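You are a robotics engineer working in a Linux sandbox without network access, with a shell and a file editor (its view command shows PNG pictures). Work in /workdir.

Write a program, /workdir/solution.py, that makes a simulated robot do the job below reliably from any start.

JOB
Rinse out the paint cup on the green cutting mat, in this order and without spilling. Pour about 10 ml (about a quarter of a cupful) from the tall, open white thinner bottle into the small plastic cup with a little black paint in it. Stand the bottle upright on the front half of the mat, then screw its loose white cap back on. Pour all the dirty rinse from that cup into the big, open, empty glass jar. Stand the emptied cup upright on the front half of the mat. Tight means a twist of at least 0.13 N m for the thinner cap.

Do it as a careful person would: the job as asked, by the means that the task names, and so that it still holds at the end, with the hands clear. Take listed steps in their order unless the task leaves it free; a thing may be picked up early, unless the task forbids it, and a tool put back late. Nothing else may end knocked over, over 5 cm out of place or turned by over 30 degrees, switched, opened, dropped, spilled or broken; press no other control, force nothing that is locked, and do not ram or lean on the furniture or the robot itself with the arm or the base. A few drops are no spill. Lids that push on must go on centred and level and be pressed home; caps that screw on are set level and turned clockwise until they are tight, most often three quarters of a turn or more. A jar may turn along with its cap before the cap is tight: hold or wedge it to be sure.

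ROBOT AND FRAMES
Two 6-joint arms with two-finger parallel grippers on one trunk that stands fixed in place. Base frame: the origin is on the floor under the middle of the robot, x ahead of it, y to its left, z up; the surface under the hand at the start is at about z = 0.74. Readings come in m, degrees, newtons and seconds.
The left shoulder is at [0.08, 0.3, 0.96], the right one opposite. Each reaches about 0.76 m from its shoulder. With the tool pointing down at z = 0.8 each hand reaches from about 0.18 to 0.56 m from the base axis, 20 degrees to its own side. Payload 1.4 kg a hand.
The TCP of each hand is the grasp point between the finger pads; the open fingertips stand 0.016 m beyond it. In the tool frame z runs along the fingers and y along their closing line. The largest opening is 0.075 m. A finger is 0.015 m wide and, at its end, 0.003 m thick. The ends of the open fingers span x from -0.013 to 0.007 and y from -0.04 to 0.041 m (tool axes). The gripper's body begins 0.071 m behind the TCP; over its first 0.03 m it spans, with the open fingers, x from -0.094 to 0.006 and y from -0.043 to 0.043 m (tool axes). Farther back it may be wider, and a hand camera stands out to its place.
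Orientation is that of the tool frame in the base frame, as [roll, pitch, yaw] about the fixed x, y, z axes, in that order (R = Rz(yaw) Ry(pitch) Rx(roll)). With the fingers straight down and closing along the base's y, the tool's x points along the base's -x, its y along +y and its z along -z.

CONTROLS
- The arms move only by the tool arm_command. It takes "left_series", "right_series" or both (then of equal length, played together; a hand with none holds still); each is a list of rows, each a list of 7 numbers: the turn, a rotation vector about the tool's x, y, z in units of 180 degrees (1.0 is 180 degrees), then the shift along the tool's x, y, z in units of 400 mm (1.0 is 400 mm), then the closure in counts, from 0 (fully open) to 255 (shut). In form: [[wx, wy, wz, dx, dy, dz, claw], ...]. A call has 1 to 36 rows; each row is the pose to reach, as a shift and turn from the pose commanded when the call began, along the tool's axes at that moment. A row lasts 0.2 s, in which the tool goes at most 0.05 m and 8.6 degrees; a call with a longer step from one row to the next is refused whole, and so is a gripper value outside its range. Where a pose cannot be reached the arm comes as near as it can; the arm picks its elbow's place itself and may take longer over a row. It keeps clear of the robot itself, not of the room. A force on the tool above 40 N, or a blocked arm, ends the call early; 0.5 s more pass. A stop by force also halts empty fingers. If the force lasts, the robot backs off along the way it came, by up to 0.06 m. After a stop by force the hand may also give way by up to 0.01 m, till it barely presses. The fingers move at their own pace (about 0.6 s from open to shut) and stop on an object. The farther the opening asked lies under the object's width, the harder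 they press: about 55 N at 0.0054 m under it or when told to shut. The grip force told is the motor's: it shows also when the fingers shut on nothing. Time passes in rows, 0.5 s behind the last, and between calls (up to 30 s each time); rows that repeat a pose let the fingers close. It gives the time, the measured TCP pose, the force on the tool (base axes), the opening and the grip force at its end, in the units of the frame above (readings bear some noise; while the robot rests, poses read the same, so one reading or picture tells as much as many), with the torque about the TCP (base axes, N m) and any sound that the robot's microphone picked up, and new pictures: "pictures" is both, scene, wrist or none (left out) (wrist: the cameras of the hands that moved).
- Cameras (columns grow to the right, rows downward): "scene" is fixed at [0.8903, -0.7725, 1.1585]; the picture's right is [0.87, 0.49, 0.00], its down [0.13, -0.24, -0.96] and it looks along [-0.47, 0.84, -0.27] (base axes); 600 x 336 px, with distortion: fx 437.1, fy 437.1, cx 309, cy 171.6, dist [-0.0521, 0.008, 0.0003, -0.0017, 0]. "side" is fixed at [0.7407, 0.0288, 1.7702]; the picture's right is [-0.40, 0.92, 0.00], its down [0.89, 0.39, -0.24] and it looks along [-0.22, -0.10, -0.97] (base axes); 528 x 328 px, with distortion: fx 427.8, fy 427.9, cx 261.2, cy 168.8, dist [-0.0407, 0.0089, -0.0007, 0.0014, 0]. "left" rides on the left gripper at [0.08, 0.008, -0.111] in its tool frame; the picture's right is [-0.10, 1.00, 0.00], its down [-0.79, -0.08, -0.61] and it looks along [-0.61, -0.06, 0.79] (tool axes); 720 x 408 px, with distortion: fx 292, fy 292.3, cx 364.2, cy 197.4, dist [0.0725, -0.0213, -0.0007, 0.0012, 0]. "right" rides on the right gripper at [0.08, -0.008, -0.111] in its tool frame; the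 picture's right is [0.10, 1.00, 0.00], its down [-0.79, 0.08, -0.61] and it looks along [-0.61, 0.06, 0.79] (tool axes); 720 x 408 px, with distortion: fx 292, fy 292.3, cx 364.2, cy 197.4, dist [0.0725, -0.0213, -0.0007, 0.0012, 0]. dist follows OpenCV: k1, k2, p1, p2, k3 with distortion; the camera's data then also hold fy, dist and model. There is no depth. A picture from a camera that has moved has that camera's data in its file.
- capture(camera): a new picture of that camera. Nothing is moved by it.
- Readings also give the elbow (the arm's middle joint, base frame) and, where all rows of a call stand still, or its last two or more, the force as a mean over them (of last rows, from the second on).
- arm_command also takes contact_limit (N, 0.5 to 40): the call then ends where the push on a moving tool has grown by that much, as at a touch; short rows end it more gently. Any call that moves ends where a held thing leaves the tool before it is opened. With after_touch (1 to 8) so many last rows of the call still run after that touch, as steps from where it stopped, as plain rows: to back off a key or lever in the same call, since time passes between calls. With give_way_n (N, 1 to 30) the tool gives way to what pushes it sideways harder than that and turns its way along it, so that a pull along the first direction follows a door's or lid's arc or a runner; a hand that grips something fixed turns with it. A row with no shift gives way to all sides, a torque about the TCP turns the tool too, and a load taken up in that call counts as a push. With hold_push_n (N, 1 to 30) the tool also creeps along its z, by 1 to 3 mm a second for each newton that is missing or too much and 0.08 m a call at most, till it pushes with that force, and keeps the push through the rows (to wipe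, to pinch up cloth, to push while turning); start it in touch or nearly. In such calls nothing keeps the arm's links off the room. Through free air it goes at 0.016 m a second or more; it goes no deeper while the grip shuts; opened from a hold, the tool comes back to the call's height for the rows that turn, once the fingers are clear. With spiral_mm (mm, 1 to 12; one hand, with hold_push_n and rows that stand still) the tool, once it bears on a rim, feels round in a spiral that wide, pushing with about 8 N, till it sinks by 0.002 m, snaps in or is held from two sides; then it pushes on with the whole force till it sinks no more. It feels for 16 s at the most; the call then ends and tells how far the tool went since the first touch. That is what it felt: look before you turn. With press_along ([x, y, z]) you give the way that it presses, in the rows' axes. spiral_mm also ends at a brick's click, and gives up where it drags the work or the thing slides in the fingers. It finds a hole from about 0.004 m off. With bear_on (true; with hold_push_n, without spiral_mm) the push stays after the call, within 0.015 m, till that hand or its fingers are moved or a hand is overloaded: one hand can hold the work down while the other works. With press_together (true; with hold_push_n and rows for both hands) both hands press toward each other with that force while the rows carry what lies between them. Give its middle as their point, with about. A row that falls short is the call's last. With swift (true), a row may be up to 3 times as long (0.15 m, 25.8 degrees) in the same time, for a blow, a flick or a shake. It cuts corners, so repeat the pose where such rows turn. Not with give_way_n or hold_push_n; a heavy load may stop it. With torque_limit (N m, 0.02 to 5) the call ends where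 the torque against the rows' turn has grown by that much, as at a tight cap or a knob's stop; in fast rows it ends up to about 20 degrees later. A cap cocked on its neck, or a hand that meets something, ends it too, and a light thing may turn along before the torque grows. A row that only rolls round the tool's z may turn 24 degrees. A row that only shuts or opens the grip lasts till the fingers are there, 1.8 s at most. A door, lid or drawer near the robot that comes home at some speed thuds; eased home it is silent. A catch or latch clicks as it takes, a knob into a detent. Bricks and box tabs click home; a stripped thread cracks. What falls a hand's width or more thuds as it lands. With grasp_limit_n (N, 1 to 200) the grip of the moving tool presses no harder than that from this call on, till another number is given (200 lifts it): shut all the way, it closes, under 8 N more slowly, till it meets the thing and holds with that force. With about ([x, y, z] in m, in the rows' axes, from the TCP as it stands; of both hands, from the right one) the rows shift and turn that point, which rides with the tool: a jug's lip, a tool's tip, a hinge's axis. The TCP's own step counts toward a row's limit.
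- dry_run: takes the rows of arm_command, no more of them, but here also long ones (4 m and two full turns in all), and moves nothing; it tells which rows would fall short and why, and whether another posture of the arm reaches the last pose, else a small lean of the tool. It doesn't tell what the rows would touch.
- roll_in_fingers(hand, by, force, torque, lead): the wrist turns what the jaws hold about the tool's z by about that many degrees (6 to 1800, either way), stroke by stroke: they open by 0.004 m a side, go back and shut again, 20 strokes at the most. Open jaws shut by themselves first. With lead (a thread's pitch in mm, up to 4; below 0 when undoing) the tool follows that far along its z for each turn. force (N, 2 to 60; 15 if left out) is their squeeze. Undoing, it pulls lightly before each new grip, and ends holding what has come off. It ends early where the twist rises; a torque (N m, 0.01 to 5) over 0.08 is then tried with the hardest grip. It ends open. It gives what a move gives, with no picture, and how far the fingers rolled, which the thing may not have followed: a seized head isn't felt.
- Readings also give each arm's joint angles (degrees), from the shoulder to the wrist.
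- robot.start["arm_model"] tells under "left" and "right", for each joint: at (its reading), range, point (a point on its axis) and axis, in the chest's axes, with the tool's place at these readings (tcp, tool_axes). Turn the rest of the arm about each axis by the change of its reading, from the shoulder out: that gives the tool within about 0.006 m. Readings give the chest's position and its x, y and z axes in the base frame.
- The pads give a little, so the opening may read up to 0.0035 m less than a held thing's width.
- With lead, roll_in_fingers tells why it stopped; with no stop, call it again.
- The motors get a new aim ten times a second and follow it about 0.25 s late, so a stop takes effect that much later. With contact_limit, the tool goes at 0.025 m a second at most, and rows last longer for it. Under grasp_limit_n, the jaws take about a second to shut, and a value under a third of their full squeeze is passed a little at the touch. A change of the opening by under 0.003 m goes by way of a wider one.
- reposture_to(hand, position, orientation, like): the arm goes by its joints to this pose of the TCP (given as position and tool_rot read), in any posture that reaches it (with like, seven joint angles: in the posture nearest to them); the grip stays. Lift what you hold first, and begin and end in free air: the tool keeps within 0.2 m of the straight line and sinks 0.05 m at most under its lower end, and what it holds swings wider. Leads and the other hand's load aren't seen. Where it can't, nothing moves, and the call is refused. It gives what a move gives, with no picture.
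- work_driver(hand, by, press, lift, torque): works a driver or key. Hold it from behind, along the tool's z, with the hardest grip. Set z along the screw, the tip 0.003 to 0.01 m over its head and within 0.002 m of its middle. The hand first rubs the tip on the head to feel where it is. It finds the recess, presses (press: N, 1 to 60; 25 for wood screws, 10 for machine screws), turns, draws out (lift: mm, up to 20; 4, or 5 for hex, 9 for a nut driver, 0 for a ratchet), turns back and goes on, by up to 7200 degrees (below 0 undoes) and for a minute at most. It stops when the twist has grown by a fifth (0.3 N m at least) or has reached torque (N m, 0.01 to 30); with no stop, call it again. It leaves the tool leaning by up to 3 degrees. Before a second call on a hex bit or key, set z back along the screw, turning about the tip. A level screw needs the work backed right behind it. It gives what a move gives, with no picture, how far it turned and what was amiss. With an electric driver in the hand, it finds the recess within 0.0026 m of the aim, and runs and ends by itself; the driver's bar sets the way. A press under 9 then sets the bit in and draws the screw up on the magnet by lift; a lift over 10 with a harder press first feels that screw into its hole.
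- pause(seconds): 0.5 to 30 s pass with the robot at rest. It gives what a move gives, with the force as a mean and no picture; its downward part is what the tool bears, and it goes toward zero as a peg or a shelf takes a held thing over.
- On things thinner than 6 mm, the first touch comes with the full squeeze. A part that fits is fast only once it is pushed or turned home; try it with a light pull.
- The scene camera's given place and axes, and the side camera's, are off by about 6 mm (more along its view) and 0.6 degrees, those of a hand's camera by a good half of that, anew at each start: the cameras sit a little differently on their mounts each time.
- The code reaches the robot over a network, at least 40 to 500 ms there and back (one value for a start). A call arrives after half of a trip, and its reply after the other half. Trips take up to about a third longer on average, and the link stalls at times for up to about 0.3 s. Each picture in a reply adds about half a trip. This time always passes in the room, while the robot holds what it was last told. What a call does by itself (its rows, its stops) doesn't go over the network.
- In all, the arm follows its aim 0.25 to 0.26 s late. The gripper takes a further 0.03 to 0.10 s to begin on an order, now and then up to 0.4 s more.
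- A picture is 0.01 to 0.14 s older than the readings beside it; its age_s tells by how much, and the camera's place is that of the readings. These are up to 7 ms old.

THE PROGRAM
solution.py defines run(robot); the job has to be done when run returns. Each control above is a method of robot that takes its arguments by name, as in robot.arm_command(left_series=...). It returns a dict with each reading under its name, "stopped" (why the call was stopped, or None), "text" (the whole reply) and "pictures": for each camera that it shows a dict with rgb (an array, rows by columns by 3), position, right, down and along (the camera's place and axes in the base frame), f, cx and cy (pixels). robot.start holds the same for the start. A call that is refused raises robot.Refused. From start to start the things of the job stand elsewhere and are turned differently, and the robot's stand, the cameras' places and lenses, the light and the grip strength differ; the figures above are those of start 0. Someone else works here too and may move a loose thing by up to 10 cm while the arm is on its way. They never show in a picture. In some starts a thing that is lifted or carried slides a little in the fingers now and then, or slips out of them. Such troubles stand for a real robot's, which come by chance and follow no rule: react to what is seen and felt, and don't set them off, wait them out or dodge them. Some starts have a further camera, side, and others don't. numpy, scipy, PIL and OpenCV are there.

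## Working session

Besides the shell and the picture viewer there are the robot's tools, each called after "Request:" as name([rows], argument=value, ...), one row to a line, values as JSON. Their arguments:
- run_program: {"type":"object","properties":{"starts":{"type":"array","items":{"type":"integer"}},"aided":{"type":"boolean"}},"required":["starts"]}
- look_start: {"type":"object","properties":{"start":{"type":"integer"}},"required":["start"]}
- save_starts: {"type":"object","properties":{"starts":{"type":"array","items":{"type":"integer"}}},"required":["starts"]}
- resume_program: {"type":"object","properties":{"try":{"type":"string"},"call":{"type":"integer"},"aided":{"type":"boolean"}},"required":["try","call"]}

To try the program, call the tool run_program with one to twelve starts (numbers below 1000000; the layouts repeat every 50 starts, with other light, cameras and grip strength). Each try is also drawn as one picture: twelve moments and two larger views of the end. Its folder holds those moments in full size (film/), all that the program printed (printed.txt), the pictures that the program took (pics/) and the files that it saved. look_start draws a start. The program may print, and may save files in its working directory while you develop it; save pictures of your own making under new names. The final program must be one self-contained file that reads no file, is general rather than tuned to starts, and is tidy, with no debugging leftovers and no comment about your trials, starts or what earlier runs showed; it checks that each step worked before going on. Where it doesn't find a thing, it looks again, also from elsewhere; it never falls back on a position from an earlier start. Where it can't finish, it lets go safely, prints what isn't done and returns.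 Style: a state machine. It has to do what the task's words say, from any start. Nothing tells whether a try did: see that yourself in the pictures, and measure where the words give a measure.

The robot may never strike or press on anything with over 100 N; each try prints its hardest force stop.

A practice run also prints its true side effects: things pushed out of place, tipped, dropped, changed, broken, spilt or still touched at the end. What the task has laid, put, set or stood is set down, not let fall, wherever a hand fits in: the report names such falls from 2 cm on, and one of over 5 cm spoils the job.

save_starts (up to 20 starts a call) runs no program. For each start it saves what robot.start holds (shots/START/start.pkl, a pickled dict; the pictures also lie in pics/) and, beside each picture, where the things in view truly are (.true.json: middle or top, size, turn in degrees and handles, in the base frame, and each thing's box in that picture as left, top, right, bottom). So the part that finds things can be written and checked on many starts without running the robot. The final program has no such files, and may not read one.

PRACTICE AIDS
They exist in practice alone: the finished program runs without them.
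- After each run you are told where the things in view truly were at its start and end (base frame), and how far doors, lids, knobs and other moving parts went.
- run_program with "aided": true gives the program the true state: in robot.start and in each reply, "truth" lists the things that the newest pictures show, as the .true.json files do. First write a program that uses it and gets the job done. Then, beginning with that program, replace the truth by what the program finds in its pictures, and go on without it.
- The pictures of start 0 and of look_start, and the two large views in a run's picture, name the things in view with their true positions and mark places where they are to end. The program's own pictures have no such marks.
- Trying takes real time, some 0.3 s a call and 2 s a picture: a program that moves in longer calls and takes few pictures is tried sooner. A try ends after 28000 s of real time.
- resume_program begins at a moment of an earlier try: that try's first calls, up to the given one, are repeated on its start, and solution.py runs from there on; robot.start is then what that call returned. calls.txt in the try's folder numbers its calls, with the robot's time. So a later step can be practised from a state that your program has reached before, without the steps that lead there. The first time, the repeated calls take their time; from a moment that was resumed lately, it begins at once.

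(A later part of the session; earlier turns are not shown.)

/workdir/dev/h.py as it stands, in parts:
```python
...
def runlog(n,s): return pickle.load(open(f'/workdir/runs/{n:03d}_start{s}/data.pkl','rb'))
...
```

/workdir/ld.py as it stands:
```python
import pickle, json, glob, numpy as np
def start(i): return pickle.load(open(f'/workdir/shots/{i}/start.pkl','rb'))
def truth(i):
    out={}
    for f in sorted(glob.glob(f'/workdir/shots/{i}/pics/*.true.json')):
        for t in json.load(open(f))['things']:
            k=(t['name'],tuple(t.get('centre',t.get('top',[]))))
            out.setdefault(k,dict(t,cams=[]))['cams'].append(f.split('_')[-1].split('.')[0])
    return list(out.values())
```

```bash
cd /workdir; sed -n 330,640p src/f_job.py
```

```text
                if choice := plan_look(self.space(arm), target, None, *outlook):
                    self.travel(arm, choice.value, SAFE_HEIGHT)
                    views.append(self.look(arm))
            self.park(arm, SAFE_HEIGHT)
        self.take_stock(views)
        return self.next_step()

    def look_into_cup(self):
        """The millilitres in the cup, seen from close by."""
        place = self.bench.things["cup"][:3, 3]
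        arm = min(self.body.arms, key=lambda arm: distance(arm.points[0], place))
        view = self.watch(arm, "cup", 0.2, 57, bearing(arm, place))
        self.park(arm)
        note("left", liquid_in(view, self.bench.things["cup"]), view=view, frame=self.bench.things["cup"])
        return liquid_in(view, self.bench.things["cup"]) or 0.0

    def check_paint_cup(self):
        """Makes sure that the cup is the one with the paint; gives the millilitres in it."""
        amount = self.look_into_cup()
        if amount < DREGS:
            self.lose("cup")
        return amount

    def measure_paint(self):
        self.paint = self.check_paint_cup()
        return self.next_step()

    def take_bottle(self):
        plan = self.plan_shifting(self.bench.things, "bottle") if self.poured else self.plan_filling(self.bench.things)
        if not plan and not self.poured:
            return self.take_cup
        self.take(decided(plan, "take the bottle"), "bottle")
        return self.next_step()

    def pour_thinner(self):
        arm = self.carrier("bottle")
        watcher = self.body.other(arm)
        plan = plan_pour(self.space(arm), "cup", watcher)
        if not plan:
            return self.stand_bottle
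        self.pour = plan.value
        self.travel(arm, self.pour.at(0) @ inverse(arm.grip), arm.tool[2, 3] - arm.load[2, 3] + CARRY_HEIGHT)
        self.check(watcher)
        for tilt in (35, READY_TILT):
            self.tilt(arm, tilt, 0.6)
            self.measure_grip(arm)
        outlook = plan_watch(self.space(watcher), self.space(arm), self.pour, (54, 57, 49)[self.setbacks % 3])
        self.travel(watcher, decided(outlook, "watch the cup"))
        self.confirm(watcher, "cup")
        self.pour = self.pour._replace(place=self.bench.things["cup"][:3, 3])
        note("pour", self.pour[3:], self.paint)
        self.dose(arm, watcher)
        self.poured = True
        self.park(watcher)
        self.tilt(arm, 0, 0.6)
        self.measure_grip(arm)
        return self.next_step()

    def thinner_in_cup(self, watcher):
        view = self.check(watcher)
        amount = liquid_in(view, self.bench.things["cup"])
        note("level", amount, tilt_of(self.body.other(watcher).load), view=view, frame=self.bench.things["cup"], bottle=self.body.other(watcher).load)
        if amount is None:
            raise Setback("the level in the cup is not seen")
        return amount - self.paint

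    def dose(self, arm, watcher):
        """Pours splash by splash, sizing each by what the last one brought into the cup."""
        self.dosing_tilt = max(FIRST_TILT, self.dosing_tilt - 1)
        amount = max(0, self.thinner_in_cup(watcher))
        while amount < LEAST_DOSE:
            if self.dosing_tilt > LAST_TILT:
                raise Setback("no thinner is seen running into the cup")
            self.measure_grip(arm)
            note("splash", self.dosing_tilt, 0)
            self.splash(arm, self.dosing_tilt)
            gain = self.thinner_in_cup(watcher) - amount
            if gain < -2.5:
                raise Setback("the level in the cup is not clear")
            amount = max(0, amount + gain)
            # The flow grows with the square of the tilt beyond its onset, which rises as the bottle empties.
            gain, wanted = max(gain, 0), np.clip(DOSE - amount, 0, 1.5)
            self.dosing_tilt += (0.4 if amount < 1 else 0.25) * (np.sqrt(wanted) - np.sqrt(gain)) + 0.065 * gain

    def check_dose(self):
        self.poured = self.dose_checked = self.check_paint_cup() - self.paint > LEAST_DOSE - 1
        return self.next_step()

    def stand_bottle(self):
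        unhindered = self.plan_emptying(self.bench.things)

        def can_be_closed(things):
            return self.plan_closing(things) or roundabout(self.plan_shifting(things, "cap"),
                                                           self.plan_closing(without(things, "cap")))

        def leaves_cup_free(things):
            if plan := unhindered and self.plan_emptying(things):
                return Choice(AMPLE_ROOM - unhindered.merit + plan.merit, None)
            return roundabout(self.plan_shifting(things, "cup"))

        needs = {self.plan_filling: not self.poured,
                 self.plan_closing if self.cap_on else can_be_closed: self.poured and not self.cap_tight,
                 leaves_cup_free: self.poured and not self.emptied}
        self.put_down(self.carrier("bottle"), *(prospect for prospect, needed in needs.items() if needed))
        return self.next_step()

    def take_cap(self):
        things = self.bench.things
        plan = self.plan_closing(things)
        if not plan and self.plan_closing(without(things, "cap")):
            plan = self.plan_shifting(things, "cap")
        if not plan:
            return self.take_bottle
        self.take(plan.value, "cap")
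        return self.next_step()

    def steady_bottle(self):
        """One hand goes over the neck, and the other holds the bottle so that it cannot turn."""
        things, arm = self.bench.things, self.carrier("cap")
        if arm:
            pitch = tilt_of(inverse(arm.grip)) - 90
            plan = first_choice(plan_capping(Space(self.bench, arm, things), self.body.other(arm), [pitch]))
        else:
            plan = self.plan_closing(things)
        if not (plan and self.in_place("bottle")):
            return self.stand_cap if arm else self.take_bottle
        self.capping = arm, pitch, heading, hold = plan.value
        self.travel(arm, stroke_pose(things["bottle"][:3, 3], heading - STROKE, pitch, 0.045), CAP_HOVER + 0.03)
        self.grasp(hold, "bottle", STEADYING.force)
        self.find_neck()
        return self.tighten_cap if self.cap_on else self.set_cap_on

    def stand_cap(self):
        self.put_down(self.carrier("cap"), self.plan_closing)
        return self.next_step()

    def find_neck(self):
        arm, pitch, heading, _ = self.capping
        frame, views = self.bench.things["bottle"], []
        for turn in (STROKE, 0):
            self.body.move(arm, stroke_pose(frame[:3, 3], heading - turn, pitch, 0.033), 0.6)
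            views.append(self.measure_grip(arm) if arm.held else self.look(arm))
        frame, _ = fit_shape(views, BOTTLE, frame, 0.003)
        shape, height, play = (CAP, (CAP_SET + CAP_HOME) / 2, 0.002) if self.cap_on else (NECK, 0, 0.0005)
        found, support = fit_shape(views, shape, shifted(frame, height * UP), 0.0015, play)
        note("neck", support, (frame - self.bench.things["bottle"])[:3, 3] * 1000, (found - frame)[:3, 3] * 1000, [v.on_grid for v in views], view=views, frame=found)
        if support < 0.4:
            self.cap_on = False
            raise Setback("the top of the bottle does not look as it should")
        self.bench.things["bottle"] = standing(found[:2, 3])

    def steer_cap(self, arm, place):
        """Brings the held cap over the place by the wrist alone; ends early if it sinks over the neck."""
        for _ in range(6):
            miss = (place - arm.load[:3, 3])[:2]
            note("steer", miss * 1000, arm.load[2, 3] * 1000, arm.force[2])
            if np.linalg.norm(miss) < 0.0004 or arm.load[2, 3] < CAP_CAUGHT:
                break
            self.body.inch(arm, WRIST, [0, 1], 0.8 * miss)

    def feel_for_neck(self, arm, neck):
        """Lowers the cap lightly; if it bears on the rim, slides it about. Tells whether it sank over the neck."""
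        self.body.inch(arm, SHOULDER, [2], [-0.003])
        self.steer_cap(arm, neck)
        for _ in range(2):
            if arm.load[2, 3] > CAP_CAUGHT:
                self.body.inch(arm, SHOULDER, [2], [CAP_CAUGHT - 0.001 - arm.load[2, 3]])
        for aside, ahead in SEARCH_PATTERN:
            if arm.load[2, 3] < CAP_CAUGHT:
                break
            self.steer_cap(arm, neck + about_z(facing(arm.tool)) @ (ahead, aside, 0))
        note("felt", (arm.load[:3, 3] - neck) * 1000)
        return arm.load[2, 3] < CAP_CAUGHT

    def set_cap_on(self):
        """Sets the cap level on the neck and starts it on its thread."""
        body, arm, heading = self.body, self.capping.arm, self.capping.heading
        neck = self.bench.things["bottle"][:3, 3]

        def tool(place, height, turn=0):
            release = inverse(arm.grip)
            return pose(about_z(heading - turn - facing(release)), [*place[:2], height]) @ release

        for _ in range(2):
            self.settle(arm, tool(neck, BOTTLE.height + 0.009), 0.003)
            if self.feel_for_neck(arm, neck):
                arm.lift = -3
                body.move(arm, tool(arm.load[:3, 3], CAP_SET - 0.001), 0.04, learn=0)
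                view = self.measure_grip(arm)
                note("seat", (arm.load[:3, 3] - neck) * 1000, tilt_of(arm.load), arm.force, view=view, frame=arm.load)
            if arm.load[2, 3] < CAP_SET + 0.003 and tilt_of(arm.load) < 7:
                turns = [tool(neck, CAP_SET - 0.002, turn) for turn in range(0, STROKE + 1, 5)]
                self.cap_turn = 0
                if self.turn_cap(turns[1:]):
                    arm.lift = 0.0
                    body.move(arm, tool(neck, CAP_SET, STROKE), 0.1, learn=0)
                    self.cap_on, arm.held = True, None
                    return self.tighten_cap
                body.move(arm, turns[0], 0.5, learn=0)
            arm.lift = 0.0
            body.move(arm, shifted(arm.tool, (CAP_HOVER - arm.load[2, 3]) * UP), 0.15, learn=0)
            self.measure_grip(arm)
        raise Setback("the cap does not go onto the neck")

    def turn_cap(self, tools):
        """Turns the gripped cap through these tool poses; tells whether it went along freely."""
        arm = self.capping.arm
        start = arm.tool
        try:
            self.body.follow(arm, tools, 0.7, learn=0, torque_limit=TIGHTENING_TORQUE)
            return True
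        except Stop as stop:
            note("stop", str(stop)[:17])
            if "torque" not in str(stop):
                raise
            return False
        finally:
            self.cap_turn = max(0, self.cap_turn - np.degrees(twist_between(start, arm.tool)[5]))
            note("stroke", self.cap_turn, (transform(arm.tool, GRASPS["cap"].point) - self.bench.things["bottle"][:3, 3]) * 1000, arm.torque[2], self.capping.hold.arm.torque[2])

    def make_stroke(self, turns):
        """Takes a new grip of the cap and turns it; tells whether it went along freely."""
        arm, pitch, heading, _ = self.capping
        first, *others = (stroke_pose(self.bench.things["bottle"][:3, 3], heading - turn, pitch) for turn in turns)
        arm.way_out = shifted(first, 0.03 * UP)
        self.body.set_grip(arm, STROKE_OPENING)
        self.body.follow(arm, straight(arm.tool, first, GRASPS["cap"].point))
        self.settle(arm, first, 0.002)
        self.close_on(arm, "cap", TURNING_GRIP)
        return self.turn_cap(others)

    def tighten_cap(self):
        """Turns the cap stroke by stroke until it has withstood the tightening torque twice running."""
        arm, hold, free = self.capping.arm, self.capping.hold, []
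        while free[-2:] != [False, False]:
            if len(free) > 12:
                raise Setback("the cap does not become tight")
            free.append(self.make_stroke(range(0, STROKE + 1, 5)))
        if self.cap_turn < LEAST_CAP_TURN:
            for _ in range(int(self.cap_turn / STROKE) + 2):
                self.make_stroke(range(STROKE, -1, -5))
            raise Setback("the cap bound before it was home, and has been turned back")
        self.cap_tight = True
        for step in (self.let_go, self.park):
            step(arm)
            step(hold.arm)
        return self.next_step()

    def take_cup(self):
        if not self.emptied:
            self.check_paint_cup()
        plan = self.cap_tight and not self.emptied and self.plan_emptying(self.bench.things)
        self.take(decided(plan or self.plan_shifting(self.bench.things, "cup"), "take the cup"), "cup")
        return self.next_step()

    def empty_cup(self):
        arm = self.carrier("cup")
        plan = plan_pour(self.space(arm), "jar", self.body.other(arm))
        if not plan:
            return self.stand_cup
        self.pour = plan.value
        self.travel(arm, self.pour.at(0) @ inverse(arm.grip))
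        self.measure_grip(arm)
        self.confirm(arm, "jar")
        self.pour = self.pour._replace(place=self.bench.things["jar"][:3, 3])
        for tilt, pace, rest in ((35, 0.5, 0), (65, 0.2, 0), (FULL_TILTS[CUP], 0.3, 18)):
            self.tilt(arm, tilt, pace, rest=rest)
            self.measure_grip(arm)
        self.tilt(arm, 0, 0.7)
        self.emptied = True
        return self.next_step()

    def stand_cup(self):
        arm = self.carrier("cup")
        prospects = [] if self.emptied else [self.plan_emptying if self.poured else self.plan_filling]
        self.put_down(arm, *prospects)
        self.cup_place = self.bench.things["cup"][:3, 3]
        return self.next_step()

    def inspect(self):
        """Looks that the cup is empty, and that all still stands where it was put."""
        self.emptied = self.look_into_cup() < DREGS
        for arm in self.body.arms:
            self.check(arm)
        return None if self.emptied else self.take_cup

    def finish(self):
        """Puts down what is still held, draws the hands back and tells what is not done."""
        for arm in sorted(self.body.arms, key=lambda arm: (arm.still_holds, -arm.tool[2, 3])) if self.bench else ():
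            try:
                if arm.still_holds:
                    self.put_down(arm)
                self.let_go(arm)
                self.park(arm, SAFE_HEIGHT)
            except Setback as setback:
                print(f"The {arm.side} hand stays where it is: {setback}")
        steps = {"pouring the thinner": self.poured, "standing the bottle": self.poured and self.in_place("bottle"),
                 "screwing the cap on": self.cap_tight, "emptying the cup": self.emptied,
                 "standing the cup": self.emptied and self.in_place("cup")}
        undone = [step for step, done in steps.items() if not done]
        print("Not done: " + ", ".join(undone) if undone else "All steps are done.")
```

```bash
cd /workdir; cat dev/log.py dev/e7.py dev/h.py dev/ed.py dev/lv.sh; ls; ls dev; ls runs 2>/dev/null | tail
```

```text
import pickle, traceback, time as _time
LOG = []
def _fmt(x):
    if isinstance(x, np.ndarray): return '[' + ' '.join(('%.2f' if np.abs(x).max() < 1 else '%.1f') % v for v in x.ravel()) + ']'
    if isinstance(x, (float, np.floating)): return '%.2f' % x
    return str(x)
def _pack(v):
    if isinstance(v, View): return dict(png=cv2.imencode('.png', v.rgb.astype(np.uint8))[1], matrix=v.matrix, dist=v.distortion, pose=v.pose, tool=v.tool, opening=v.opening)
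    if isinstance(v, list): return [_pack(x) for x in v]
    return v
def note(*a, **k):
    text = ' '.join(_fmt(x) for x in a)
    LOG.append(dict(label=a[0], args=[str(x) if isinstance(x, (Exception, tuple)) else x for x in a[1:]], text=text, call=len(Spy.calls), **{n: _pack(v) for n, v in k.items()}))
class Spy:
    calls = []
    def __init__(s, r): s.r = r; s.start = r.start; s.Refused = r.Refused
    def __getattr__(s, n):
        def f(**k):
            r = getattr(s.r, n)(**k); Spy.calls.append((n, k, {a: b for a, b in r.items() if a != 'pictures'})); return r
        return f
def logged(main, robot):
    try: main(Spy(robot))
    except Exception: note('CRASH', traceback.format_exc()); print(traceback.format_exc()[-600:])
    open('log.txt', 'w').write(''.join('%d c%d %s\n' % (i, l['call'], l['text']) for i, l in enumerate(LOG)))
    pickle.dump(dict(log=LOG, calls=Spy.calls, start={a: b for a, b in robot.start.items() if a != 'pictures'}), open('data.pkl', 'wb'))
def run(robot): logged(lambda r: Job(r).run(), robot)
import sys; sys.path[:0]=['/workdir','/workdir/dev']
from mont import *
import time
for f in sorted(glob.glob('/workdir/src/[a-y]_*.py')): exec(compile(open(f).read(),f,'exec'))
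np.set_printoptions(suppress=True,linewidth=200)
class Fake:
    class Refused(Exception): pass
    def __init__(s,start): s.start=start
S7=[0,1,2,3,7,8,14,20,27,31,36,43]
def tr(i):
    t={}
    for x in truth(i%50): t.setdefault(x['name'],np.array(x.get('centre',x.get('top'))))
    m=t['green cutting mat']
    return dict(mat=m[:2],bottle=t['thinner bottle'][:2],cup=t['paint cup'][:2],jar=t['waste jar'][:2],cap=m[:2]+(0.05,0.01),spare=m[:2]+(-0.014,0.095))
def survey(i,verbose=False):
    d=pickle.load(open(f'/workdir/runs/007_start{i}/data.pkl','rb'))
    b=Body(Fake(d['start'])); views=[]
    for arm in b.arms:
        v=View(d['start']['pictures'][arm.side]); m=inverse(arm.tool)@v.pose
        arm.mount=fit_mount([r['pictures'][arm.side] for r in d['replies']],m)
        if verbose>1: print(arm.side,'mount',(twist_between(m,arm.mount)*([1000]*3+[57.3]*3)).round(1))
    for r in d['replies']:
        for arm in b.arms:
            arm.read(r); t0=arm.tool; v=b.look(arm,r['pictures'][arm.side]); v.side=arm.side; views.append(v)
            if verbose: print(arm.side,v.on_grid,v.dbg,(getattr(v,"slide",np.zeros(2))*1000).round(1),(twist_between(t0,arm.tool)*([1000]*3+[57.3]*3)).round(1), (arm.terms[BASE]*1000).round(1), np.degrees(arm.terms[OFFSET]).round(1))
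    b.off=off_grid(b.origin-tr(i)['mat']-(0.0110,0.0207))
    return d,b,views
def u8(v): return np.ascontiguousarray(v.rgb.clip(0,255).astype(np.uint8))
def draw_shape(im,v,shape,frame,scale=1,org=(0,0),col=(255,0,0)):
    p,t=shape.edges(transform(inverse(frame),v.pose[:3,3])); px=v.project(transform(frame,p))
    for x,y in (px-org+0.5)*scale-0.5: cv2.circle(im,(int(round(x)),int(round(y))),1 if scale>2 else 0,col,-1)
def crop(v,centre,half,size=320,shapes=(),flip=True):
    c=v.project(np.array(centre)); hp=int(half*v.matrix[0,0]/((centre-v.pose[:3,3])@v.pose[:3,2]))+1
    org=c.round().astype(int)-hp; s=size/(2*hp)
    im=np.pad(u8(v),((900,900),(900,900),(0,0)))[org[1]+900:org[1]+900+2*hp,org[0]+900:org[0]+900+2*hp]
    im=cv2.resize(im,(size,size),interpolation=cv2.INTER_CUBIC)
    for sh,fr in shapes: draw_shape(im,v,sh,fr,s,org)
    return im[::-1,::-1] if flip else im
def unpack(p):
    if isinstance(p,list): return [unpack(x) for x in p]
    v=View(dict(rgb=cv2.imdecode(p['png'],1),f=p['matrix'][0,0],fy=p['matrix'][1,1],cx=p['matrix'][0,2],cy=p['matrix'][1,2],dist=p['dist'],right=[1,0,0],down=[0,1,0],along=[0,0,1],position=np.zeros(3)))
    v.pose=p['pose']
    if p['tool'] is not None: v.attach(p['tool'],p['opening'])
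    return v
def runlog(n,s): return pickle.load(open(f'/workdir/runs/{n:03d}_start{s}/data.pkl','rb'))
class Replay:
    class Refused(Exception): pass
    def __init__(s,n,st):
        s.dir=f'/workdir/runs/{n:03d}_start{st}'; d=runlog(n,st); s.calls=d['calls']; s.k=0
        s.start=d.get('start') or pickle.load(open(f'/workdir/runs/007_start{st}/data.pkl','rb'))['start']
        s.groups=sorted({f.split('/')[-1][:3] for f in glob.glob(s.dir+'/pics/*.png')})
        if 'pictures' not in s.start: s.start['pictures']=s.pics()
        else: s.groups.pop(0)
    def pics(s):
        g=s.groups.pop(0)
        return {f.split('_')[-1][:-4]:dict(json.load(open(f[:-3]+'json')),rgb=cv2.imread(f)[...,::-1]) for f in glob.glob(f'{s.dir}/pics/{g}_*.png')}
    def __getattr__(s,n):
        def f(**k):
            if s.k>=len(s.calls): raise EOFError
            m,kk,r=s.calls[s.k]; s.k+=1; assert m==n,(m,n,s.k)
            return dict(r,pictures=s.pics() if n=='capture' or 'pictures' in kk else {})
        return f
def module_of(n,st):
    import types; m=types.ModuleType('sol'); exec(compile(open(f'/workdir/runs/{n:03d}_start{st}/solution.py').read(),'sol','exec'),m.__dict__); return m
def draw_support(v,shape,frame):
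    im=u8(v); p,t=shape.edges(transform(inverse(frame),v.pose[:3,3])); p,t=transform(frame,p),t@frame[:3,:3].T
    seen=v.sees(p); px,nr=edge_pixels(v,p[seen],t[seen]); o,s=edge_candidates(v,px,nr,shape.kinds[seen],4); sup=(s*np.exp(-0.5*o**2)).max(1)
    for (x,y),q in zip(px,sup): cv2.circle(im,(int(round(x)),int(round(y))),1,(0,255,0) if q>0.5 else (255,255,0) if q>0.25 else (255,0,0),-1)
    return im
def label(im,text):
    im=np.ascontiguousarray(im); cv2.putText(im,text,(2,14),0,0.5,(0,0,0),3); cv2.putText(im,text,(2,14),0,0.5,(255,255,0)); return im

def job_at(n,s,c):
    """the Job of run n (its own code) as it stood when it wanted call c+1, rebuilt with the present classes"""
    import os
    p=f'/workdir/runs/{n:03d}_start{s}/job{c}.pkl'
    if not os.path.exists(p):
        m=module_of(n,s); sys.modules['sol']=m; r=Replay(n,s); r.calls=r.calls[:c]; m.note=lambda *a,**k:None; m.print=lambda *a:None
        j=m.Job(m.Spy(r))
        try: j.run()
        except EOFError: pass
        j.body.robot=None
        class P(pickle.Pickler):
            def persistent_id(self,o): return next((k for k,v in m.__dict__.items() if v is o),None) if isinstance(o,m.Shape) else None
        P(open(p,'wb')).dump(j)
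    class U(pickle.Unpickler):
        def find_class(self,mod,name): return globals()[name] if mod=='sol' else super().find_class(mod,name)
        def persistent_load(self,k): return globals()[k]
    return U(open(p,'rb')).load()
def note(*a,**k): pass
def edit(f,*pairs):
    p='/workdir/'+f if '/' in f else __import__('glob').glob(f'/workdir/src/{f}_*.py')[0]; s=open(p).read()
    for pr in pairs:
        if len(pr)==2:
            assert pr[0] in s,('missing',pr[0][:60]); s=s.replace(*pr)
        else:
            i=s.index(pr[0]); j=s.index(pr[1],i+1) if pr[1] else len(s); s=s[:i]+pr[2]+s[j:]
    open(p,'w').write(s)
#!/bin/bash
# dose summaries
for d in /workdir/runs/$1_start*; do echo -n "${d##*_}: "; grep -E " (level|pour|splash) " $d/log.txt | grep -v SETBACK | awk '{ if ($3=="level") printf "%s ", $4; else if ($3=="splash") printf "[%.1f/%s]",$4,$5; else printf "| %s%.0f) ", $4, $5}'; echo; done
dev
ld.py
mont.py
pics
runs
shots
solution.py
src
start0
v
e1.py
e2.py
e3.py
e4.py
e5.py
e6.py
e7.py
e9.py
ed.py
exp.py
f1.py
f2.py
g1.py
g2.py
g3.py
g4.py
g5.py
g6.py
g7.py
g8.py
h.py
h1.py
h2.py
h3.py
h4.py
h5.py
h6.py
h7.py
h8.py
k1.py
k2.py
k3.py
k4.py
k5.py
k6.py
k7.py
k8.py
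k9.py
kin.py
log.py
lv.sh
m1.py
m10.py
m2.py
m3.py
m4.py
m5.py
m6.py
m7.py
m8.py
m9.py
mk.sh
n1.py
n10.py
n11.py
n12.py
n2.py
n3.py
n4.py
n5.py
n6.py
n7.py
n8.py
n9.py
p1.py
p2.py
q1.py
q10.py
q2.py
q3.py
q4.py
q5.py
q6.py
q7.py
q8.py
q9.py
s1.py
solution_010.py
src_010
x.py
021_start16
022_start105
022_start116
022_start120
022_start138
022_start204
022_start213
022_start229
022_start245
023_start204
```

```bash
cd /workdir; for f in p1 p2 q3 q8 q9 n6 n7 m3 q10; do echo "== $f"; cat dev/$f.py; done; cat mont.py; free -m; df -h /workdir | tail -1
```

```text
== p1
from h import *
import copy
def survey2(i):
    d=pickle.load(open(f'/workdir/runs/007_start{i}/data.pkl','rb')); b=Body(Fake(d['start'])); views=[]
    for arm in b.arms:
        arm.mount=fit_mount([r['pictures'][arm.side] for r in d['replies']],inverse(arm.chain(arm.reading[None],True)[0][0])@View(d['start']['pictures'][arm.side]).pose)
        for r in d['replies']: arm.read(r); views.append(b.look(arm,r['pictures'][arm.side]))
    return b,views
b,views=survey2(8); T8=tr(8); lo,hi=mat_bounds(views)
B=Bench(lo,hi); B.take_stock(views,list(SHAPES)); B.map_clutter(views); off=B.things['cup'][:2,3]-T8['cup']
def layout(i):
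    T=tr(i); sh=T['mat']-T8['mat']-off; c=copy.copy(B); c.low=lo+sh; c.high=hi+sh; c.corner=B.corner+np.r_[sh,0]
    c.things={n:standing(T[n.split()[0]]) for n in SHAPES}; return c,T
for a in b.arms: a.terms[:]=0; a.reading=a.home
def m(c): return '  - ' if c is None else f'{c.merit*1000:4.0f}'
if __name__=='__main__':
  for i in range(0,50,2):
    c,T=layout(i); t=time.time(); L,R=(Space(c,a,c.things) for a in b.arms)
    if i<3:
        for a in b.arms: p=rest_pose(a,np.r_[T['mat'],0]); q,mg=a.solve(p); print(p[:3,3].round(2),np.degrees(q).round(),mg)
    g=plan_take_and_pour(L,'bottle','cup',b.right); H=L.holding('bottle',inverse(g.value.tool)@c.things['bottle'])
    p=plan_pour(H,'cup',b.right).value; w=plan_watch(Space(c,b.right,H.things),H,p)
    if w: ray=c.things['cup'][:3,3]+0.012*UP-(w.value@b.right.mount)[:3,3]
    print(i,T['mat'],'bottle',m(g),round(tilt_of(g.value.tool)-90),round(g.value.tool[2,3],3),p.heading,round(p.spin+heading_of(g.value.tool[:3,2])),'watch',m(w),w and (round(float(np.linalg.norm(ray)),2),round(np.degrees(np.arcsin(-unit(ray)[2]))),round(heading_of(ray))),round(time.time()-t,1))
== p2
from p1 import *
import sys
class Dry(Job):
    """the state machine with perfect skills"""
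    def __init__(s,c):
        s.body=b; s.bench=c; s.out=[]; s.paint=3; s.poured=s.dose_checked=s.cap_on=s.cap_tight=s.emptied=False; s.setbacks=0
        for a in b.arms: a.held=None; s.park(a)
    def park(s,a,h=0): a.reading=a.solve(rest_pose(a,s.bench.middle))[0][0]
    def say(s,n,p,arm=None): s.out.append(f'{n} {arm.side[0] if arm else ""}{m(p).strip()}')
    def by_either_arm(s,*a): s.last=r=super().by_either_arm(*a); return r
    def take(s,r,name):
        s.say('take '+name,s.last,r.arm); a=r.arm; a.reading=a.solve(shifted(r.tool,0.05*UP))[0][0]; a.held=name; a.grip=inverse(r.tool)@s.bench.things.pop(name)
    def put_down(s,a,*pros):
        p=plan_site(s.space(a),*pros); ok=bool(p); p=p or plan_site(s.space(a)); f=decided(p,'stand')
        s.say(f'site{"" if ok else "!"}{((f[:2,3]-s.bench.middle[:2])*1000).round().astype(int)}',p); s.bench.things[a.held]=standing(f[:3,3]); a.held=None; s.park(a)
    def pour_thinner(s):
        a=s.carrier('bottle'); p=plan_pour(s.space(a),'cup',b.other(a)); s.poured=bool(p); s.say('pour',p); return s.stand_bottle
    def check_paint_cup(s): return 13
    def travel(s,*a): pass
    def grasp(s,*a): pass
    def find_neck(s): s.out.append(f'pitch {s.capping.pitch:.0f} hold z{s.capping.hold.tool[2,3]*1000:.0f}')
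    def set_cap_on(s): s.capping.arm.held=None; s.park(s.capping.arm); s.cap_on=s.cap_tight=True; return s.next_step()
    def empty_cup(s):
        a=s.carrier('cup'); p=plan_pour(s.space(a),'jar',b.other(a)); s.emptied=bool(p); s.say('empty',p); return s.stand_cup
    def inspect(s): return None
def chain(i,move=None,seed=0):
    c,T=layout(i); j=Dry(c); t=time.time()
    if move:
        rng=np.random.default_rng(i*7+len(move)+1000*seed)
        for _ in range(200):
            p=c.things[move][:3,3]+rng.uniform(0.04,0.1)*direction(rng.uniform(0,360))
            sp=Space(c,b.left,{k:v for k,v in c.things.items() if k!=move})
            if min(sp.gaps(np.array([p,p+0.03*UP])))>SHAPES[move].radius+0.015 and np.all(p[:2]>c.low+SHAPES[move].radius) and np.all(p[:2]<c.high-SHAPES[move].radius): break
        j.out.append(f'{move} {((p-c.things[move][:3,3])[:2]*1000).round()}'); c.things[move]=standing(p)
    st=j.next_step()
    try:
        for _ in range(20):
            st=st()
            if st is None: break
    except Setback as e: j.out.append(str(e))
    print(i,'FAIL' if st else 'ok  ',' | '.join(j.out),round(time.time()-t),flush=True)
if __name__=='__main__':
    for mv in sys.argv[1].split(','):
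        for i in eval(sys.argv[2]): chain(i,None if mv=='none' else mv)
== q3
from p1 import *
import sys
def why(space,tool,touching,opening):
    q,mg=space.arm.solve(tool)
    cen,rad=space.balls(q,opening); cen=cen[0]; hand=len(rad)-len(ARM_RADII); dl=hand-len(HAND_BALLS)
    def part(k): return 'finger' if k<len(finger_balls(0.05)) else 'load' if k<dl else ('palm' if k-dl<16 else 'motor' if k-dl<19 else 'boom' if k-dl<25 else 'cam') if k<hand else f'arm{k-hand}'
    res=[(2*mg[0],'limit%s'%np.degrees(q[0]).round())]
    t=space.bench.table_gap(cen)-rad; t[:dl]=1; res.append((t.min()*1000,'table/'+part(t.argmin())))
    t=space.bench.clutter_gap(cen)-rad; res.append((t.min()*1000,'clutter/'+part(t.argmin())))
    for n,f in space.things.items():
        g=SHAPES[n].gap(transform(inverse(f),cen))
        if n==touching: g[:dl]=1; g+=0.012
        g=g-rad; res.append((g.min()*1000,n+'/'+part(g.argmin())))
    if space.other_balls:
        oc,orr=space.other_balls; g=np.linalg.norm(cen[:,None]-oc,axis=-1)-orr-rad[:,None]; i,k=np.unravel_index(g.argmin(),g.shape)
        res.append((g.min()*1000,f'other{k-len(orr)}/'+part(i)))
    return ', '.join(f'{n} {g:.0f}' for g,n in sorted(res)[:2])
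if __name__=='__main__':
  c,T=layout(int(sys.argv[1]))
  for s in eval(sys.argv[2]):
    th={**c.things,'bottle':standing(np.array(s)/1000)}; th.pop('cap')
    for arm in b.arms:
        o=b.other(arm); st=Space(c,o,th); hold=plan_grasp(st,'bottle',STEADYING)
        print(s,'capper',arm.side,'hold',m(hold),hold and (round(facing(hold.value.tool)-bearing(o,th['bottle'][:3,3])),why(st,hold.value.tool,'bottle',None)))
        if not hold: continue
        sp=Space(c,arm,th).beside(st.sweep(hold.value.tool,0.06)); pl=th['bottle'][:3,3]
        for pitch in (47,62):
            for sw in (-60,-30,0,30,60): print('    ',pitch,sw,why(sp,stroke_pose(pl,bearing(arm,pl)+sw,pitch),'bottle',0.05),'||',why(sp,stroke_pose(pl,bearing(arm,pl)+sw,pitch,0.04),'bottle',0.05))
== q8
from h import *
import tracemalloc, resource
r=Replay(22,245); j=Job(r); 
def wrap(name):
    import h; f=getattr(h,name)
    def g(*a,**k):
        tracemalloc.reset_peak(); t=time.time(); x=f(*a,**k); print(name,tracemalloc.get_traced_memory()[0]>>20,tracemalloc.get_traced_memory()[1]>>20,round(time.time()-t,1)); return x
    setattr(h,name,g)
for n in ('outline_scores','fit_mount','locate_on_grid','mat_bounds'): wrap(n)
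tracemalloc.start()
try: j.first_survey()
except AssertionError as e: print(e)
print(resource.getrusage(0).ru_maxrss>>10)
== q9
from n7 import *
for s,cs in ((204,range(84,91)),(116,range(76,83))):
    C=runlog(22,s)['calls']
    for c in cs:
        m,k,r=C[c-1]
        if m=='arm_command': print(s,c,r['time'],[x for x in k if 'series' in x],len(list(k.values())[0]),r['right_joint angles'],r['right_force'],r['left_joint angles'],[l[:200] for l in r['text'].split('\n') if not l.startswith(('left_','right_','chest','time'))])
        else: print(s,c,m,r.get('text','')[:100] if m=='dry_run' else '')
for s,c,t in ((204,59,85.5),(204,87,84.5),(116,79,83.5),(116,51,84.3)):
    j=job_at(22,s,c); b=j.body; p=j.tilting(b.left,t,0.5)
    A=arm_balls(b.left,p,0.06); B=arm_balls(b.right,b.right.q[None],b.right.opening); n=len(B[1])
    D=np.linalg.norm(A[0][:,:,None]-B[0][0],axis=-1)-A[1][:,None]-B[1]; out={}
    for f in np.argsort(D.ravel())[:3000]:
        r,i,k=np.unravel_index(f,D.shape); out.setdefault((part(i,n),part(k,n)),(int(r),round(D[r,i,k]*1000)))
    print(s,c,len(p),list(out.items())[:4],(j.space(b.left).clearance(p,'cup')*1000).round(),np.degrees(p[[0,-1]]).round(),np.degrees(b.right.terms[OFFSET]).round(1))
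== n6
from h import *
import sys,re
n=int(sys.argv[1])
for s in sys.argv[2:]:
    d=runlog(n,int(s)); k=0
    for i,(m,kk,r) in enumerate(d['calls']):
        for line in r.get('text','').split('\n'):
            if 'out of reach' in line and k<4:
                k+=1; print(s,i+1,{a:len(b) for a,b in kk.items() if 'series' in a},line[:10],line.split('can: ')[-1][:200],np.round(r['left_joint angles']),np.round(r['right_joint angles']))
== n7
from h import *
import sys
def arms_of(n,s):
    r=Replay(n,s); b=Body(r)
    for a in b.arms: a.terms[:]=0
    return b,r.calls
def part(i,n):
    k=i-(n-len(ARM_RADII))
    if k>=0: return f'arm{k}'
    k+=len(HAND_BALLS)
    return 'finger' if k<0 else 'palm' if k<16 else 'motor' if k<19 else 'boom' if k<25 else 'cam'
def gap(b,r,top=3):
    for a in b.arms: a.read(r)
    B=[arm_balls(a,a.reading[None],a.opening) for a in b.arms]
    D=np.linalg.norm(B[0][0][0][:,None]-B[1][0][0][None],axis=-1)-B[0][1][:,None]-B[1][1][None]; n=len(B[0][1]); out={}
    for f in np.argsort(D.ravel())[:400]:
        i,k=np.unravel_index(f,D.shape); out.setdefault((part(i,n),part(k,n)),round(D[i,k]*1000))
    return list(out.items())[:top]
if __name__=='__main__':
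  for n,s,cs in [(18,138,(112,116)),(18,105,(69,)),(18,144,(29,45,64)),(17,7,(43,))]:
    b,calls=arms_of(n,s)
    for c in cs: print(n,s,c,gap(b,calls[c-1][2],4))
  b,calls=arms_of(18,138)
  for c in (115,116,117,118):
    m,k,r=calls[c-1]; print(c,[l for l in r['text'].split('\n') if not l.startswith(('left_','right_','chest'))],r['left_position'],r['left_force'], np.round(np.array(k.get('left_series',[[0]*7]))[:6,3:6]*400,1).tolist())
== m3
from h import *
import sys
ims=[]
for a in sys.argv[1:]:
    n,s,i=map(int,a.split(':')); l=runlog(n,s)['log'][i]; vs=unpack(l['view'])
    for v in (vs if isinstance(vs,list) else [vs]):
        sh=SHAPES.get(l['args'][0]) if l['args'] and isinstance(l['args'][0],str) else dict(capped=CAP,seat=CAP,neck=NECK,level=CUP,left=CUP).get(l['label'])
        ims.append(label((draw_support(v,sh,l['frame']) if sh and 'frame' in l else u8(v))[::-1,::-1],a+' '+l['text'][:60]))
mont(ims,2,'/workdir/v/a.png')
== q10
from h import *
O=pickle.load(open('/workdir/runs/023_start204/o.pkl','rb')); j=job_at(22,204,87); b=j.body; L=b.left; ims=[]
p=j.tilting(L,84.46,0.5); print(np.degrees(p-L.offsets(p)[0]).round(1)[[0,-3,-2,-1]]); print('cmd',np.degrees(L.command).round(1),'read',np.degrees(L.reading).round(1)); print(np.degrees(L.commands(p)).round(1)[[0,-1]])
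for r in O:
    for a in b.arms: a.read(r)
    v=b.look(b.right,r['pictures']['right']); w=b.look(L,r['pictures']['left'])
    print(tilt_of(L.load),transform(L.load,BOTTLE.height*UP)-j.bench.things['cup'][:3,3],w.on_grid)
    for x in (v,w):
        im=u8(x); draw_shape(im,x,BOTTLE,L.load); draw_shape(im,x,CUP,j.bench.things['cup']); ims.append(im[::-1,::-1])
mont(ims,2,'/workdir/v/a.png')
C=runlog(22,204)['calls']
for c in (74,75,76,77,78,79,80,81,82): 
    m,k,r=C[c-1]
    if m=='arm_command': print(c,r['left_joint angles'],[l[:200] for l in r['text'].split('\n') if not l.startswith(('left_','right_','chest','time'))])
import sys, cv2, numpy as np
from ld import *
def mont(ims, cols, name):
    h=max(i.shape[0] for i in ims); w=max(i.shape[1] for i in ims)
    rows=(len(ims)+cols-1)//cols
    o=np.zeros((rows*h,cols*w,3),np.uint8)
    for k,i in enumerate(ims):
        if i.ndim==2: i=np.dstack([i]*3)
        o[k//cols*h:k//cols*h+i.shape[0],k%cols*w:k%cols*w+i.shape[1]]=i
    cv2.imwrite(name,o[...,::-1])
def proj(c,P):
    P=np.atleast_2d(P)-np.array(c['position'])
    R=np.array([c['right'],c['down'],c['along']])
    q=P@R.T
    x=q[:,0]/q[:,2]; y=q[:,1]/q[:,2]
    k1,k2,p1,p2,k3=c['dist']; r=x*x+y*y; g=1+k1*r+k2*r*r+k3*r**3
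    return np.c_[c['f']*(x*g+2*p1*x*y+p2*(r+2*x*x))+c['cx'], c['fy']*(y*g+p1*(r+2*y*y)+2*p2*x*y)+c['cy']]
def load(run):
    d=pickle.load(open(glob.glob(f'/workdir/runs/{run}*/data.pkl')[0],'rb'))
    last=d['start']
    for l in d['log']:
        if 'left_position' in l: last=l
        else:
            for k,v in last.items():
                if k not in l and k!='pictures': l[k]=v
    return d
               total        used        free      shared  buff/cache   available
Mem:            3984         354        3426          13         432        3630
Swap:              0           0           0
/dev/vda        252G  4.9G   77G   7% /
```

```bash
cd /workdir; cut -c1-190 runs/022_start120/log.txt | grep -v -E "settle|steer|stroke| grip " | head -150
```

```text
0 c0 STATE first_survey 0.48
1 c4 things bottle [581.7 -63.6] cap [543.2 -139.7] cup [457.4 100.5] spare cup [479.9 -54.0] jar [401.7 -293.3]
2 c8 STATE measure_paint 11.43
3 c11 confirm cup True 0.94 [0.22 0.18 0.01]
4 c13 left 3.81
5 c13 STATE take_bottle 11.91
6 c16 confirm bottle True 0.75 [-0.38 0.18 0.53]
7 c19 confirm bottle False 0.66 [1.4 0.3 1.5]
9 c22 confirm bottle False 0.77 [-1.2 -0.1 1.4]
10 c23 grasped bottle 58.80
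12 c27 STATE pour_thinner 13.48
15 c39 confirm cup True 0.94 [0.05 -0.45 0.01]
16 c39 pour (-96.6258902923306, 94.63933959058659, 0) 3.81
17 c40 level 3.65 64.32
19 c41 splash 83.50 0
20 c44 level 3.57 64.08
22 c45 splash 83.99 0
23 c48 level 3.89 64.31
25 c49 splash 84.37 0
26 c52 level 3.81 64.31
28 c53 splash 84.86 0
29 c56 level 2.94 64.01
31 c57 splash 85.35 0
32 c60 level 3.89 64.11
34 c61 splash 85.73 0
35 c64 level 4.70 64.12
37 c65 splash 85.92 0
38 c68 level 6.21 64.19
40 c69 splash 86.01 0
41 c72 level 7.77 64.20
43 c73 splash 86.11 0
44 c76 level 9.21 64.06
46 c77 splash 86.21 0
47 c80 level 10.78 64.00
49 c81 splash 86.30 0
50 c84 level 11.83 64.12
52 c85 splash 86.42 0
53 c88 level 13.39 64.11
55 c93 STATE stand_bottle 18.91
56 c94 site bottle [408.0 -16.0]
58 c99 down [1.2 0.1 7.8] 0.28 [0.0 1.8 2.7]
59 c101 down [1.0 -0.7 1.1] 0.24 [0.5 1.4 2.4]
60 c103 down [1.9 -1.7 0.6] 0.76 [0.9 -0.6 2.3]
61 c107 confirm bottle False 0.63 [-0.32 -0.29 0.20]
62 c109 STATE check_dose 70.46
63 c112 confirm cup True 0.93 [-0.11 0.50 0.05]
64 c114 left 13.19
65 c114 STATE take_cap 70.87
66 c117 confirm cap True 0.92 [0.13 -0.03 0.05]
67 c120 confirm cap True 0.88 [0.24 0.14 -0.07]
69 c123 confirm cap True 0.84 [0.45 0.30 -0.28]
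70 c124 grasped cap 28.80
72 c128 STATE steady_bottle 72.05
73 c133 confirm bottle True 0.78 [0.28 0.95 0.54]
74 c136 confirm bottle False 0.65 [-1.2 -0.0 -0.3]
77 c141 confirm bottle False 0.64 [0.36 0.45 -0.64]
78 c142 grasped bottle 59.60
81 c148 neck 0.61 [1.6 -0.6 0.0] [-0.16 0.06 0.36] [True, True]
82 c148 STATE set_cap_on 73.43
90 c159 felt [0.5 0.1 172.0]
92 c162 seat [0.2 -2.3 169.1] 2.21 [3.1 2.2 3.3]
94 c166 STATE tighten_cap 73.59
96 c172 grasped cap 29.60
99 c180 grasped cap 29.60
102 c188 grasped cap 29.20
105 c196 grasped cap 29.60
108 c204 grasped cap 29.60
111 c212 grasped cap 29.20
112 c214 stop stopped in row 2 
115 c220 grasped cap 29.20
116 c222 stop stopped in row 3 
118 c232 SETBACK the left arm fell short
119 c232 STATE recover 73.94
120 c234 STATE survey 73.97
121 c252 things cup [480.0 -54.0] spare cup [457.4 100.7] jar [401.6 -293.3] bottle [412.0 -19.8]
122 c252 STATE take_cup 86.01
123 c255 confirm cup True 0.93 [0.12 0.07 -0.11]
124 c257 left 0.29
125 c257 SETBACK the cup is no longer where it stood
126 c257 STATE recover 86.44
127 c257 STATE survey 86.45
128 c275 things spare cup [457.4 100.7] jar [401.5 -293.2] bottle [412.1 -20.0] cup [480.0 -54.1]
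129 c275 STATE take_cup 99.25
130 c278 confirm cup True 0.93 [0.13 0.08 -0.10]
131 c280 left 0.14
132 c280 SETBACK the cup is no longer where it stood
133 c280 STATE recover 99.69
134 c280 STATE survey 99.69
135 c298 things spare cup [457.4 100.7] jar [401.6 -293.3] bottle [412.0 -19.9] cup [479.9 -54.0]
136 c298 STATE take_cup 113.09
137 c301 confirm cup True 0.93 [0.20 0.10 -0.11]
138 c303 left 0.29
139 c303 SETBACK the cup is no longer where it stood
140 c303 STATE recover 113.54
141 c303 STATE survey 113.54
142 c321 things spare cup [457.3 100.7] jar [401.6 -293.3] bottle [411.9 -19.8] cup [479.9 -54.0]
143 c321 STATE take_cup 125.89
144 c324 confirm cup True 0.92 [0.17 0.13 -0.09]
145 c326 left 0.29
146 c326 SETBACK the cup is no longer where it stood
147 c326 STATE recover 126.31
148 c326 STATE survey 126.31
149 c344 things spare cup [457.3 100.7] jar [401.6 -293.3] bottle [412.1 -19.9] cup [480.0 -54.1]
150 c344 STATE take_cup 139.53
151 c347 confirm cup True 0.93 [0.20 0.16 -0.11]
152 c349 left 0.14
153 c349 SETBACK the cup is no longer where it stood
154 c349 STATE recover 139.96
155 c349 STATE survey 139.96
156 c367 things spare cup [457.3 100.7] jar [401.6 -293.3] bottle [412.1 -19.9] cup [479.9 -54.0]
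157 c367 STATE take_cup 152.99
158 c370 confirm cup True 0.92 [0.14 0.00 -0.03]
159 c372 left 0.00
160 c372 SETBACK the cup is no longer where it stood
161 c372 STATE recover 153.41
162 c372 STATE survey 153.42
163 c390 things spare cup [457.3 100.8] jar [401.5 -293.4] bottle [412.0 -19.8] cup [480.0 -54.0]
164 c390 STATE take_cup 165.00
165 c393 confirm cup True 0.93 [0.20 0.15 -0.12]
166 c395 left 0.14
167 c395 SETBACK the cup is no longer where it stood
168 c395 STATE recover 165.41
169 c395 STATE survey 165.41
170 c413 things spare cup [457.3 100.8] jar [401.7 -293.3] bottle [412.1 -19.9] cup [480.0 -54.1]
171 c413 STATE take_cup 177.24
172 c416 confirm cup True 0.92 [0.17 0.17 -0.09]
173 c418 left 0.14
174 c418 SETBACK the cup is no longer where it stood
175 c418 STATE recover 177.63
176 c418 STATE survey 177.63
177 c436 things spare cup [479.9 -54.0] jar [401.6 -293.3] bottle [412.0 -19.9]
178 c436 SETBACK the cup is not seen
179 c436 STATE recover 190.00
180 c436 STATE survey 190.00
181 c454 things spare cup [457.4 100.8] jar [401.5 -293.4] bottle [412.0 -19.8] cup [480.0 -54.0]
182 c454 STATE take_cup 201.41
183 c457 confirm cup True 0.92 [0.13 0.14 -0.11]
184 c459 left 0.00
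185 c459 SETBACK the cup is no longer where it stood
186 c459 STATE recover 201.83
187 c459 STATE survey 201.83
188 c477 things spare cup [457.4 100.8] jar [401.5 -293.2] bottle [412.0 -20.0] cup [480.0 -54.1]
189 c477 STATE take_cup 215.48
190 c480 confirm cup True 0.93 [0.22 0.23 -0.11]
191 c482 left 0.22
192 c482 SETBACK the cup is no longer where it stood
```

```bash
cd /workdir/dev; cat > x.py <<'EOF'
from h import *
for s in (120,245):
    C=runlog(22,s)['calls']
    for i,(m,k,r) in enumerate(C):
        if 'robot\'s body' in r.get('text',''):
            print(s,i+1,m,[l[:900] for l in r['text'].split('\n') if not l.startswith(('left_','right_','chest','time'))], r.get('left_joint angles'))
EOF
python3 x.py; cat e9.py | head -40
```

```text
120 231 dry_run ["left hand would fall short: row 5, 6, 7, 8, 9, 10, 11, 12, 13, 14, 15, 16, 17 (row 5: the arm would meet the robot's body; short by 0.023 m and 2.0 degrees; another posture of the arm reaches the last pose)"] None
120 232 arm_command ["left hand out of reach, approached as far as the arm can: row 4 (row 4: the arm would meet the robot's body; short by 0.003 m and 0.0 degrees)", "left joints allow a turn about the tool's z of: [120.0, 0.0]"] [56.2, 7.9, 0.0, 164.7, -60.7, 119.5, 13.5]
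245 239 dry_run ["left hand would fall short: row 6, 7, 8, 9, 10, 11, 12, 13 (row 6: the arm would meet the robot's body; short by 0.006 m and 1.0 degrees; another posture of the arm reaches the last pose)"] None
245 240 arm_command ["left hand out of reach, approached as far as the arm can: row 6 (row 6: the arm would meet the robot's body; short by 0.004 m and 0.0 degrees)", "left joints allow a turn about the tool's z of: [130.0, 0.0]"] [46.9, -8.4, 0.0, 167.4, -43.0, 109.4, 7.5]
def probe(robot):
    b=Body(robot); L,R=b.arms; rng=np.random.default_rng(1); out=[]
    for a in b.arms: a.terms[:]=0
    def gap(ql):
        A=arm_balls(L,ql,0.075); B=arm_balls(R,R.reading[None],R.opening)
        return np.array([(np.linalg.norm(c[:,None]-B[0][0][None],axis=-1)-A[1][:,None]-B[1][None]).min() for c in A[0]])
    for place,heading,pitch,opening in (((0.42,-0.08,0.24),30,45,0.075),((0.45,0.0,0.27),60,15,0.075),((0.40,-0.08,0.2),10,65,0.03)):
        b.play({R:R.timed(R.reach(tool_at(np.array(place),heading,pitch)),1)}); b.set_grip(R,opening)
        start=L.chain(L.command[None],True)[0][0]; n=0
        while n<170:
            B=arm_balls(R,R.reading[None],R.opening)[0][0]; aim=B[rng.choice([0,20,-30,-22,-20,-14,-13,-13,-11,-8,-4])]
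            away=unit(rng.normal(size=3)*(0.7,0.4,0.7)+(0,1,0))
            axes=tool_axes(rng.uniform(-90,20),rng.uniform(5,90))@about_z(rng.uniform(-90,90)*(rng.random()<0.6))
            pt=np.array([[0,0,0],[-0.044,0,-0.1],[-0.1,0,-0.17],[0.08,0,-0.11],[-0.044,0,-0.24]])[rng.integers(5)]
            ds=np.arange(0.3,0.02,-0.004); T=np.array([pose(axes,aim+d*away-axes@pt) for d in ds]); q,m=L.solve(T); g=gap(q)
            if not (g<-0.02).any(): continue
            k=int(np.argmax(g<-0.02))
            if k<30 or m[k-30:k].min()<2 or gap(np.linspace(L.reading,q[k-30],10)).min()<0.06: continue
            steps=inverse(start)@T[k-30:k]
            rows=[[*map(float, rotation_vector(s[:3,:3])/np.pi),*map(float,s[:3,3]/0.4),0] for s in steps]
            try: r=robot.dry_run(left_series=rows)
            except robot.Refused as e: r=dict(text='REFUSED '+str(e))
            out.append(dict(ql=q[k-30:k],qr=R.reading.copy(),opening=R.opening,gap=g[k-30:k],text=r['text'],keys=list(r))); n+=1
    pickle.dump(out,open('probe.pkl','wb')); print(out[0]['text'][:700],out[0]['keys'])
def run(robot): logged(probe, robot)
```

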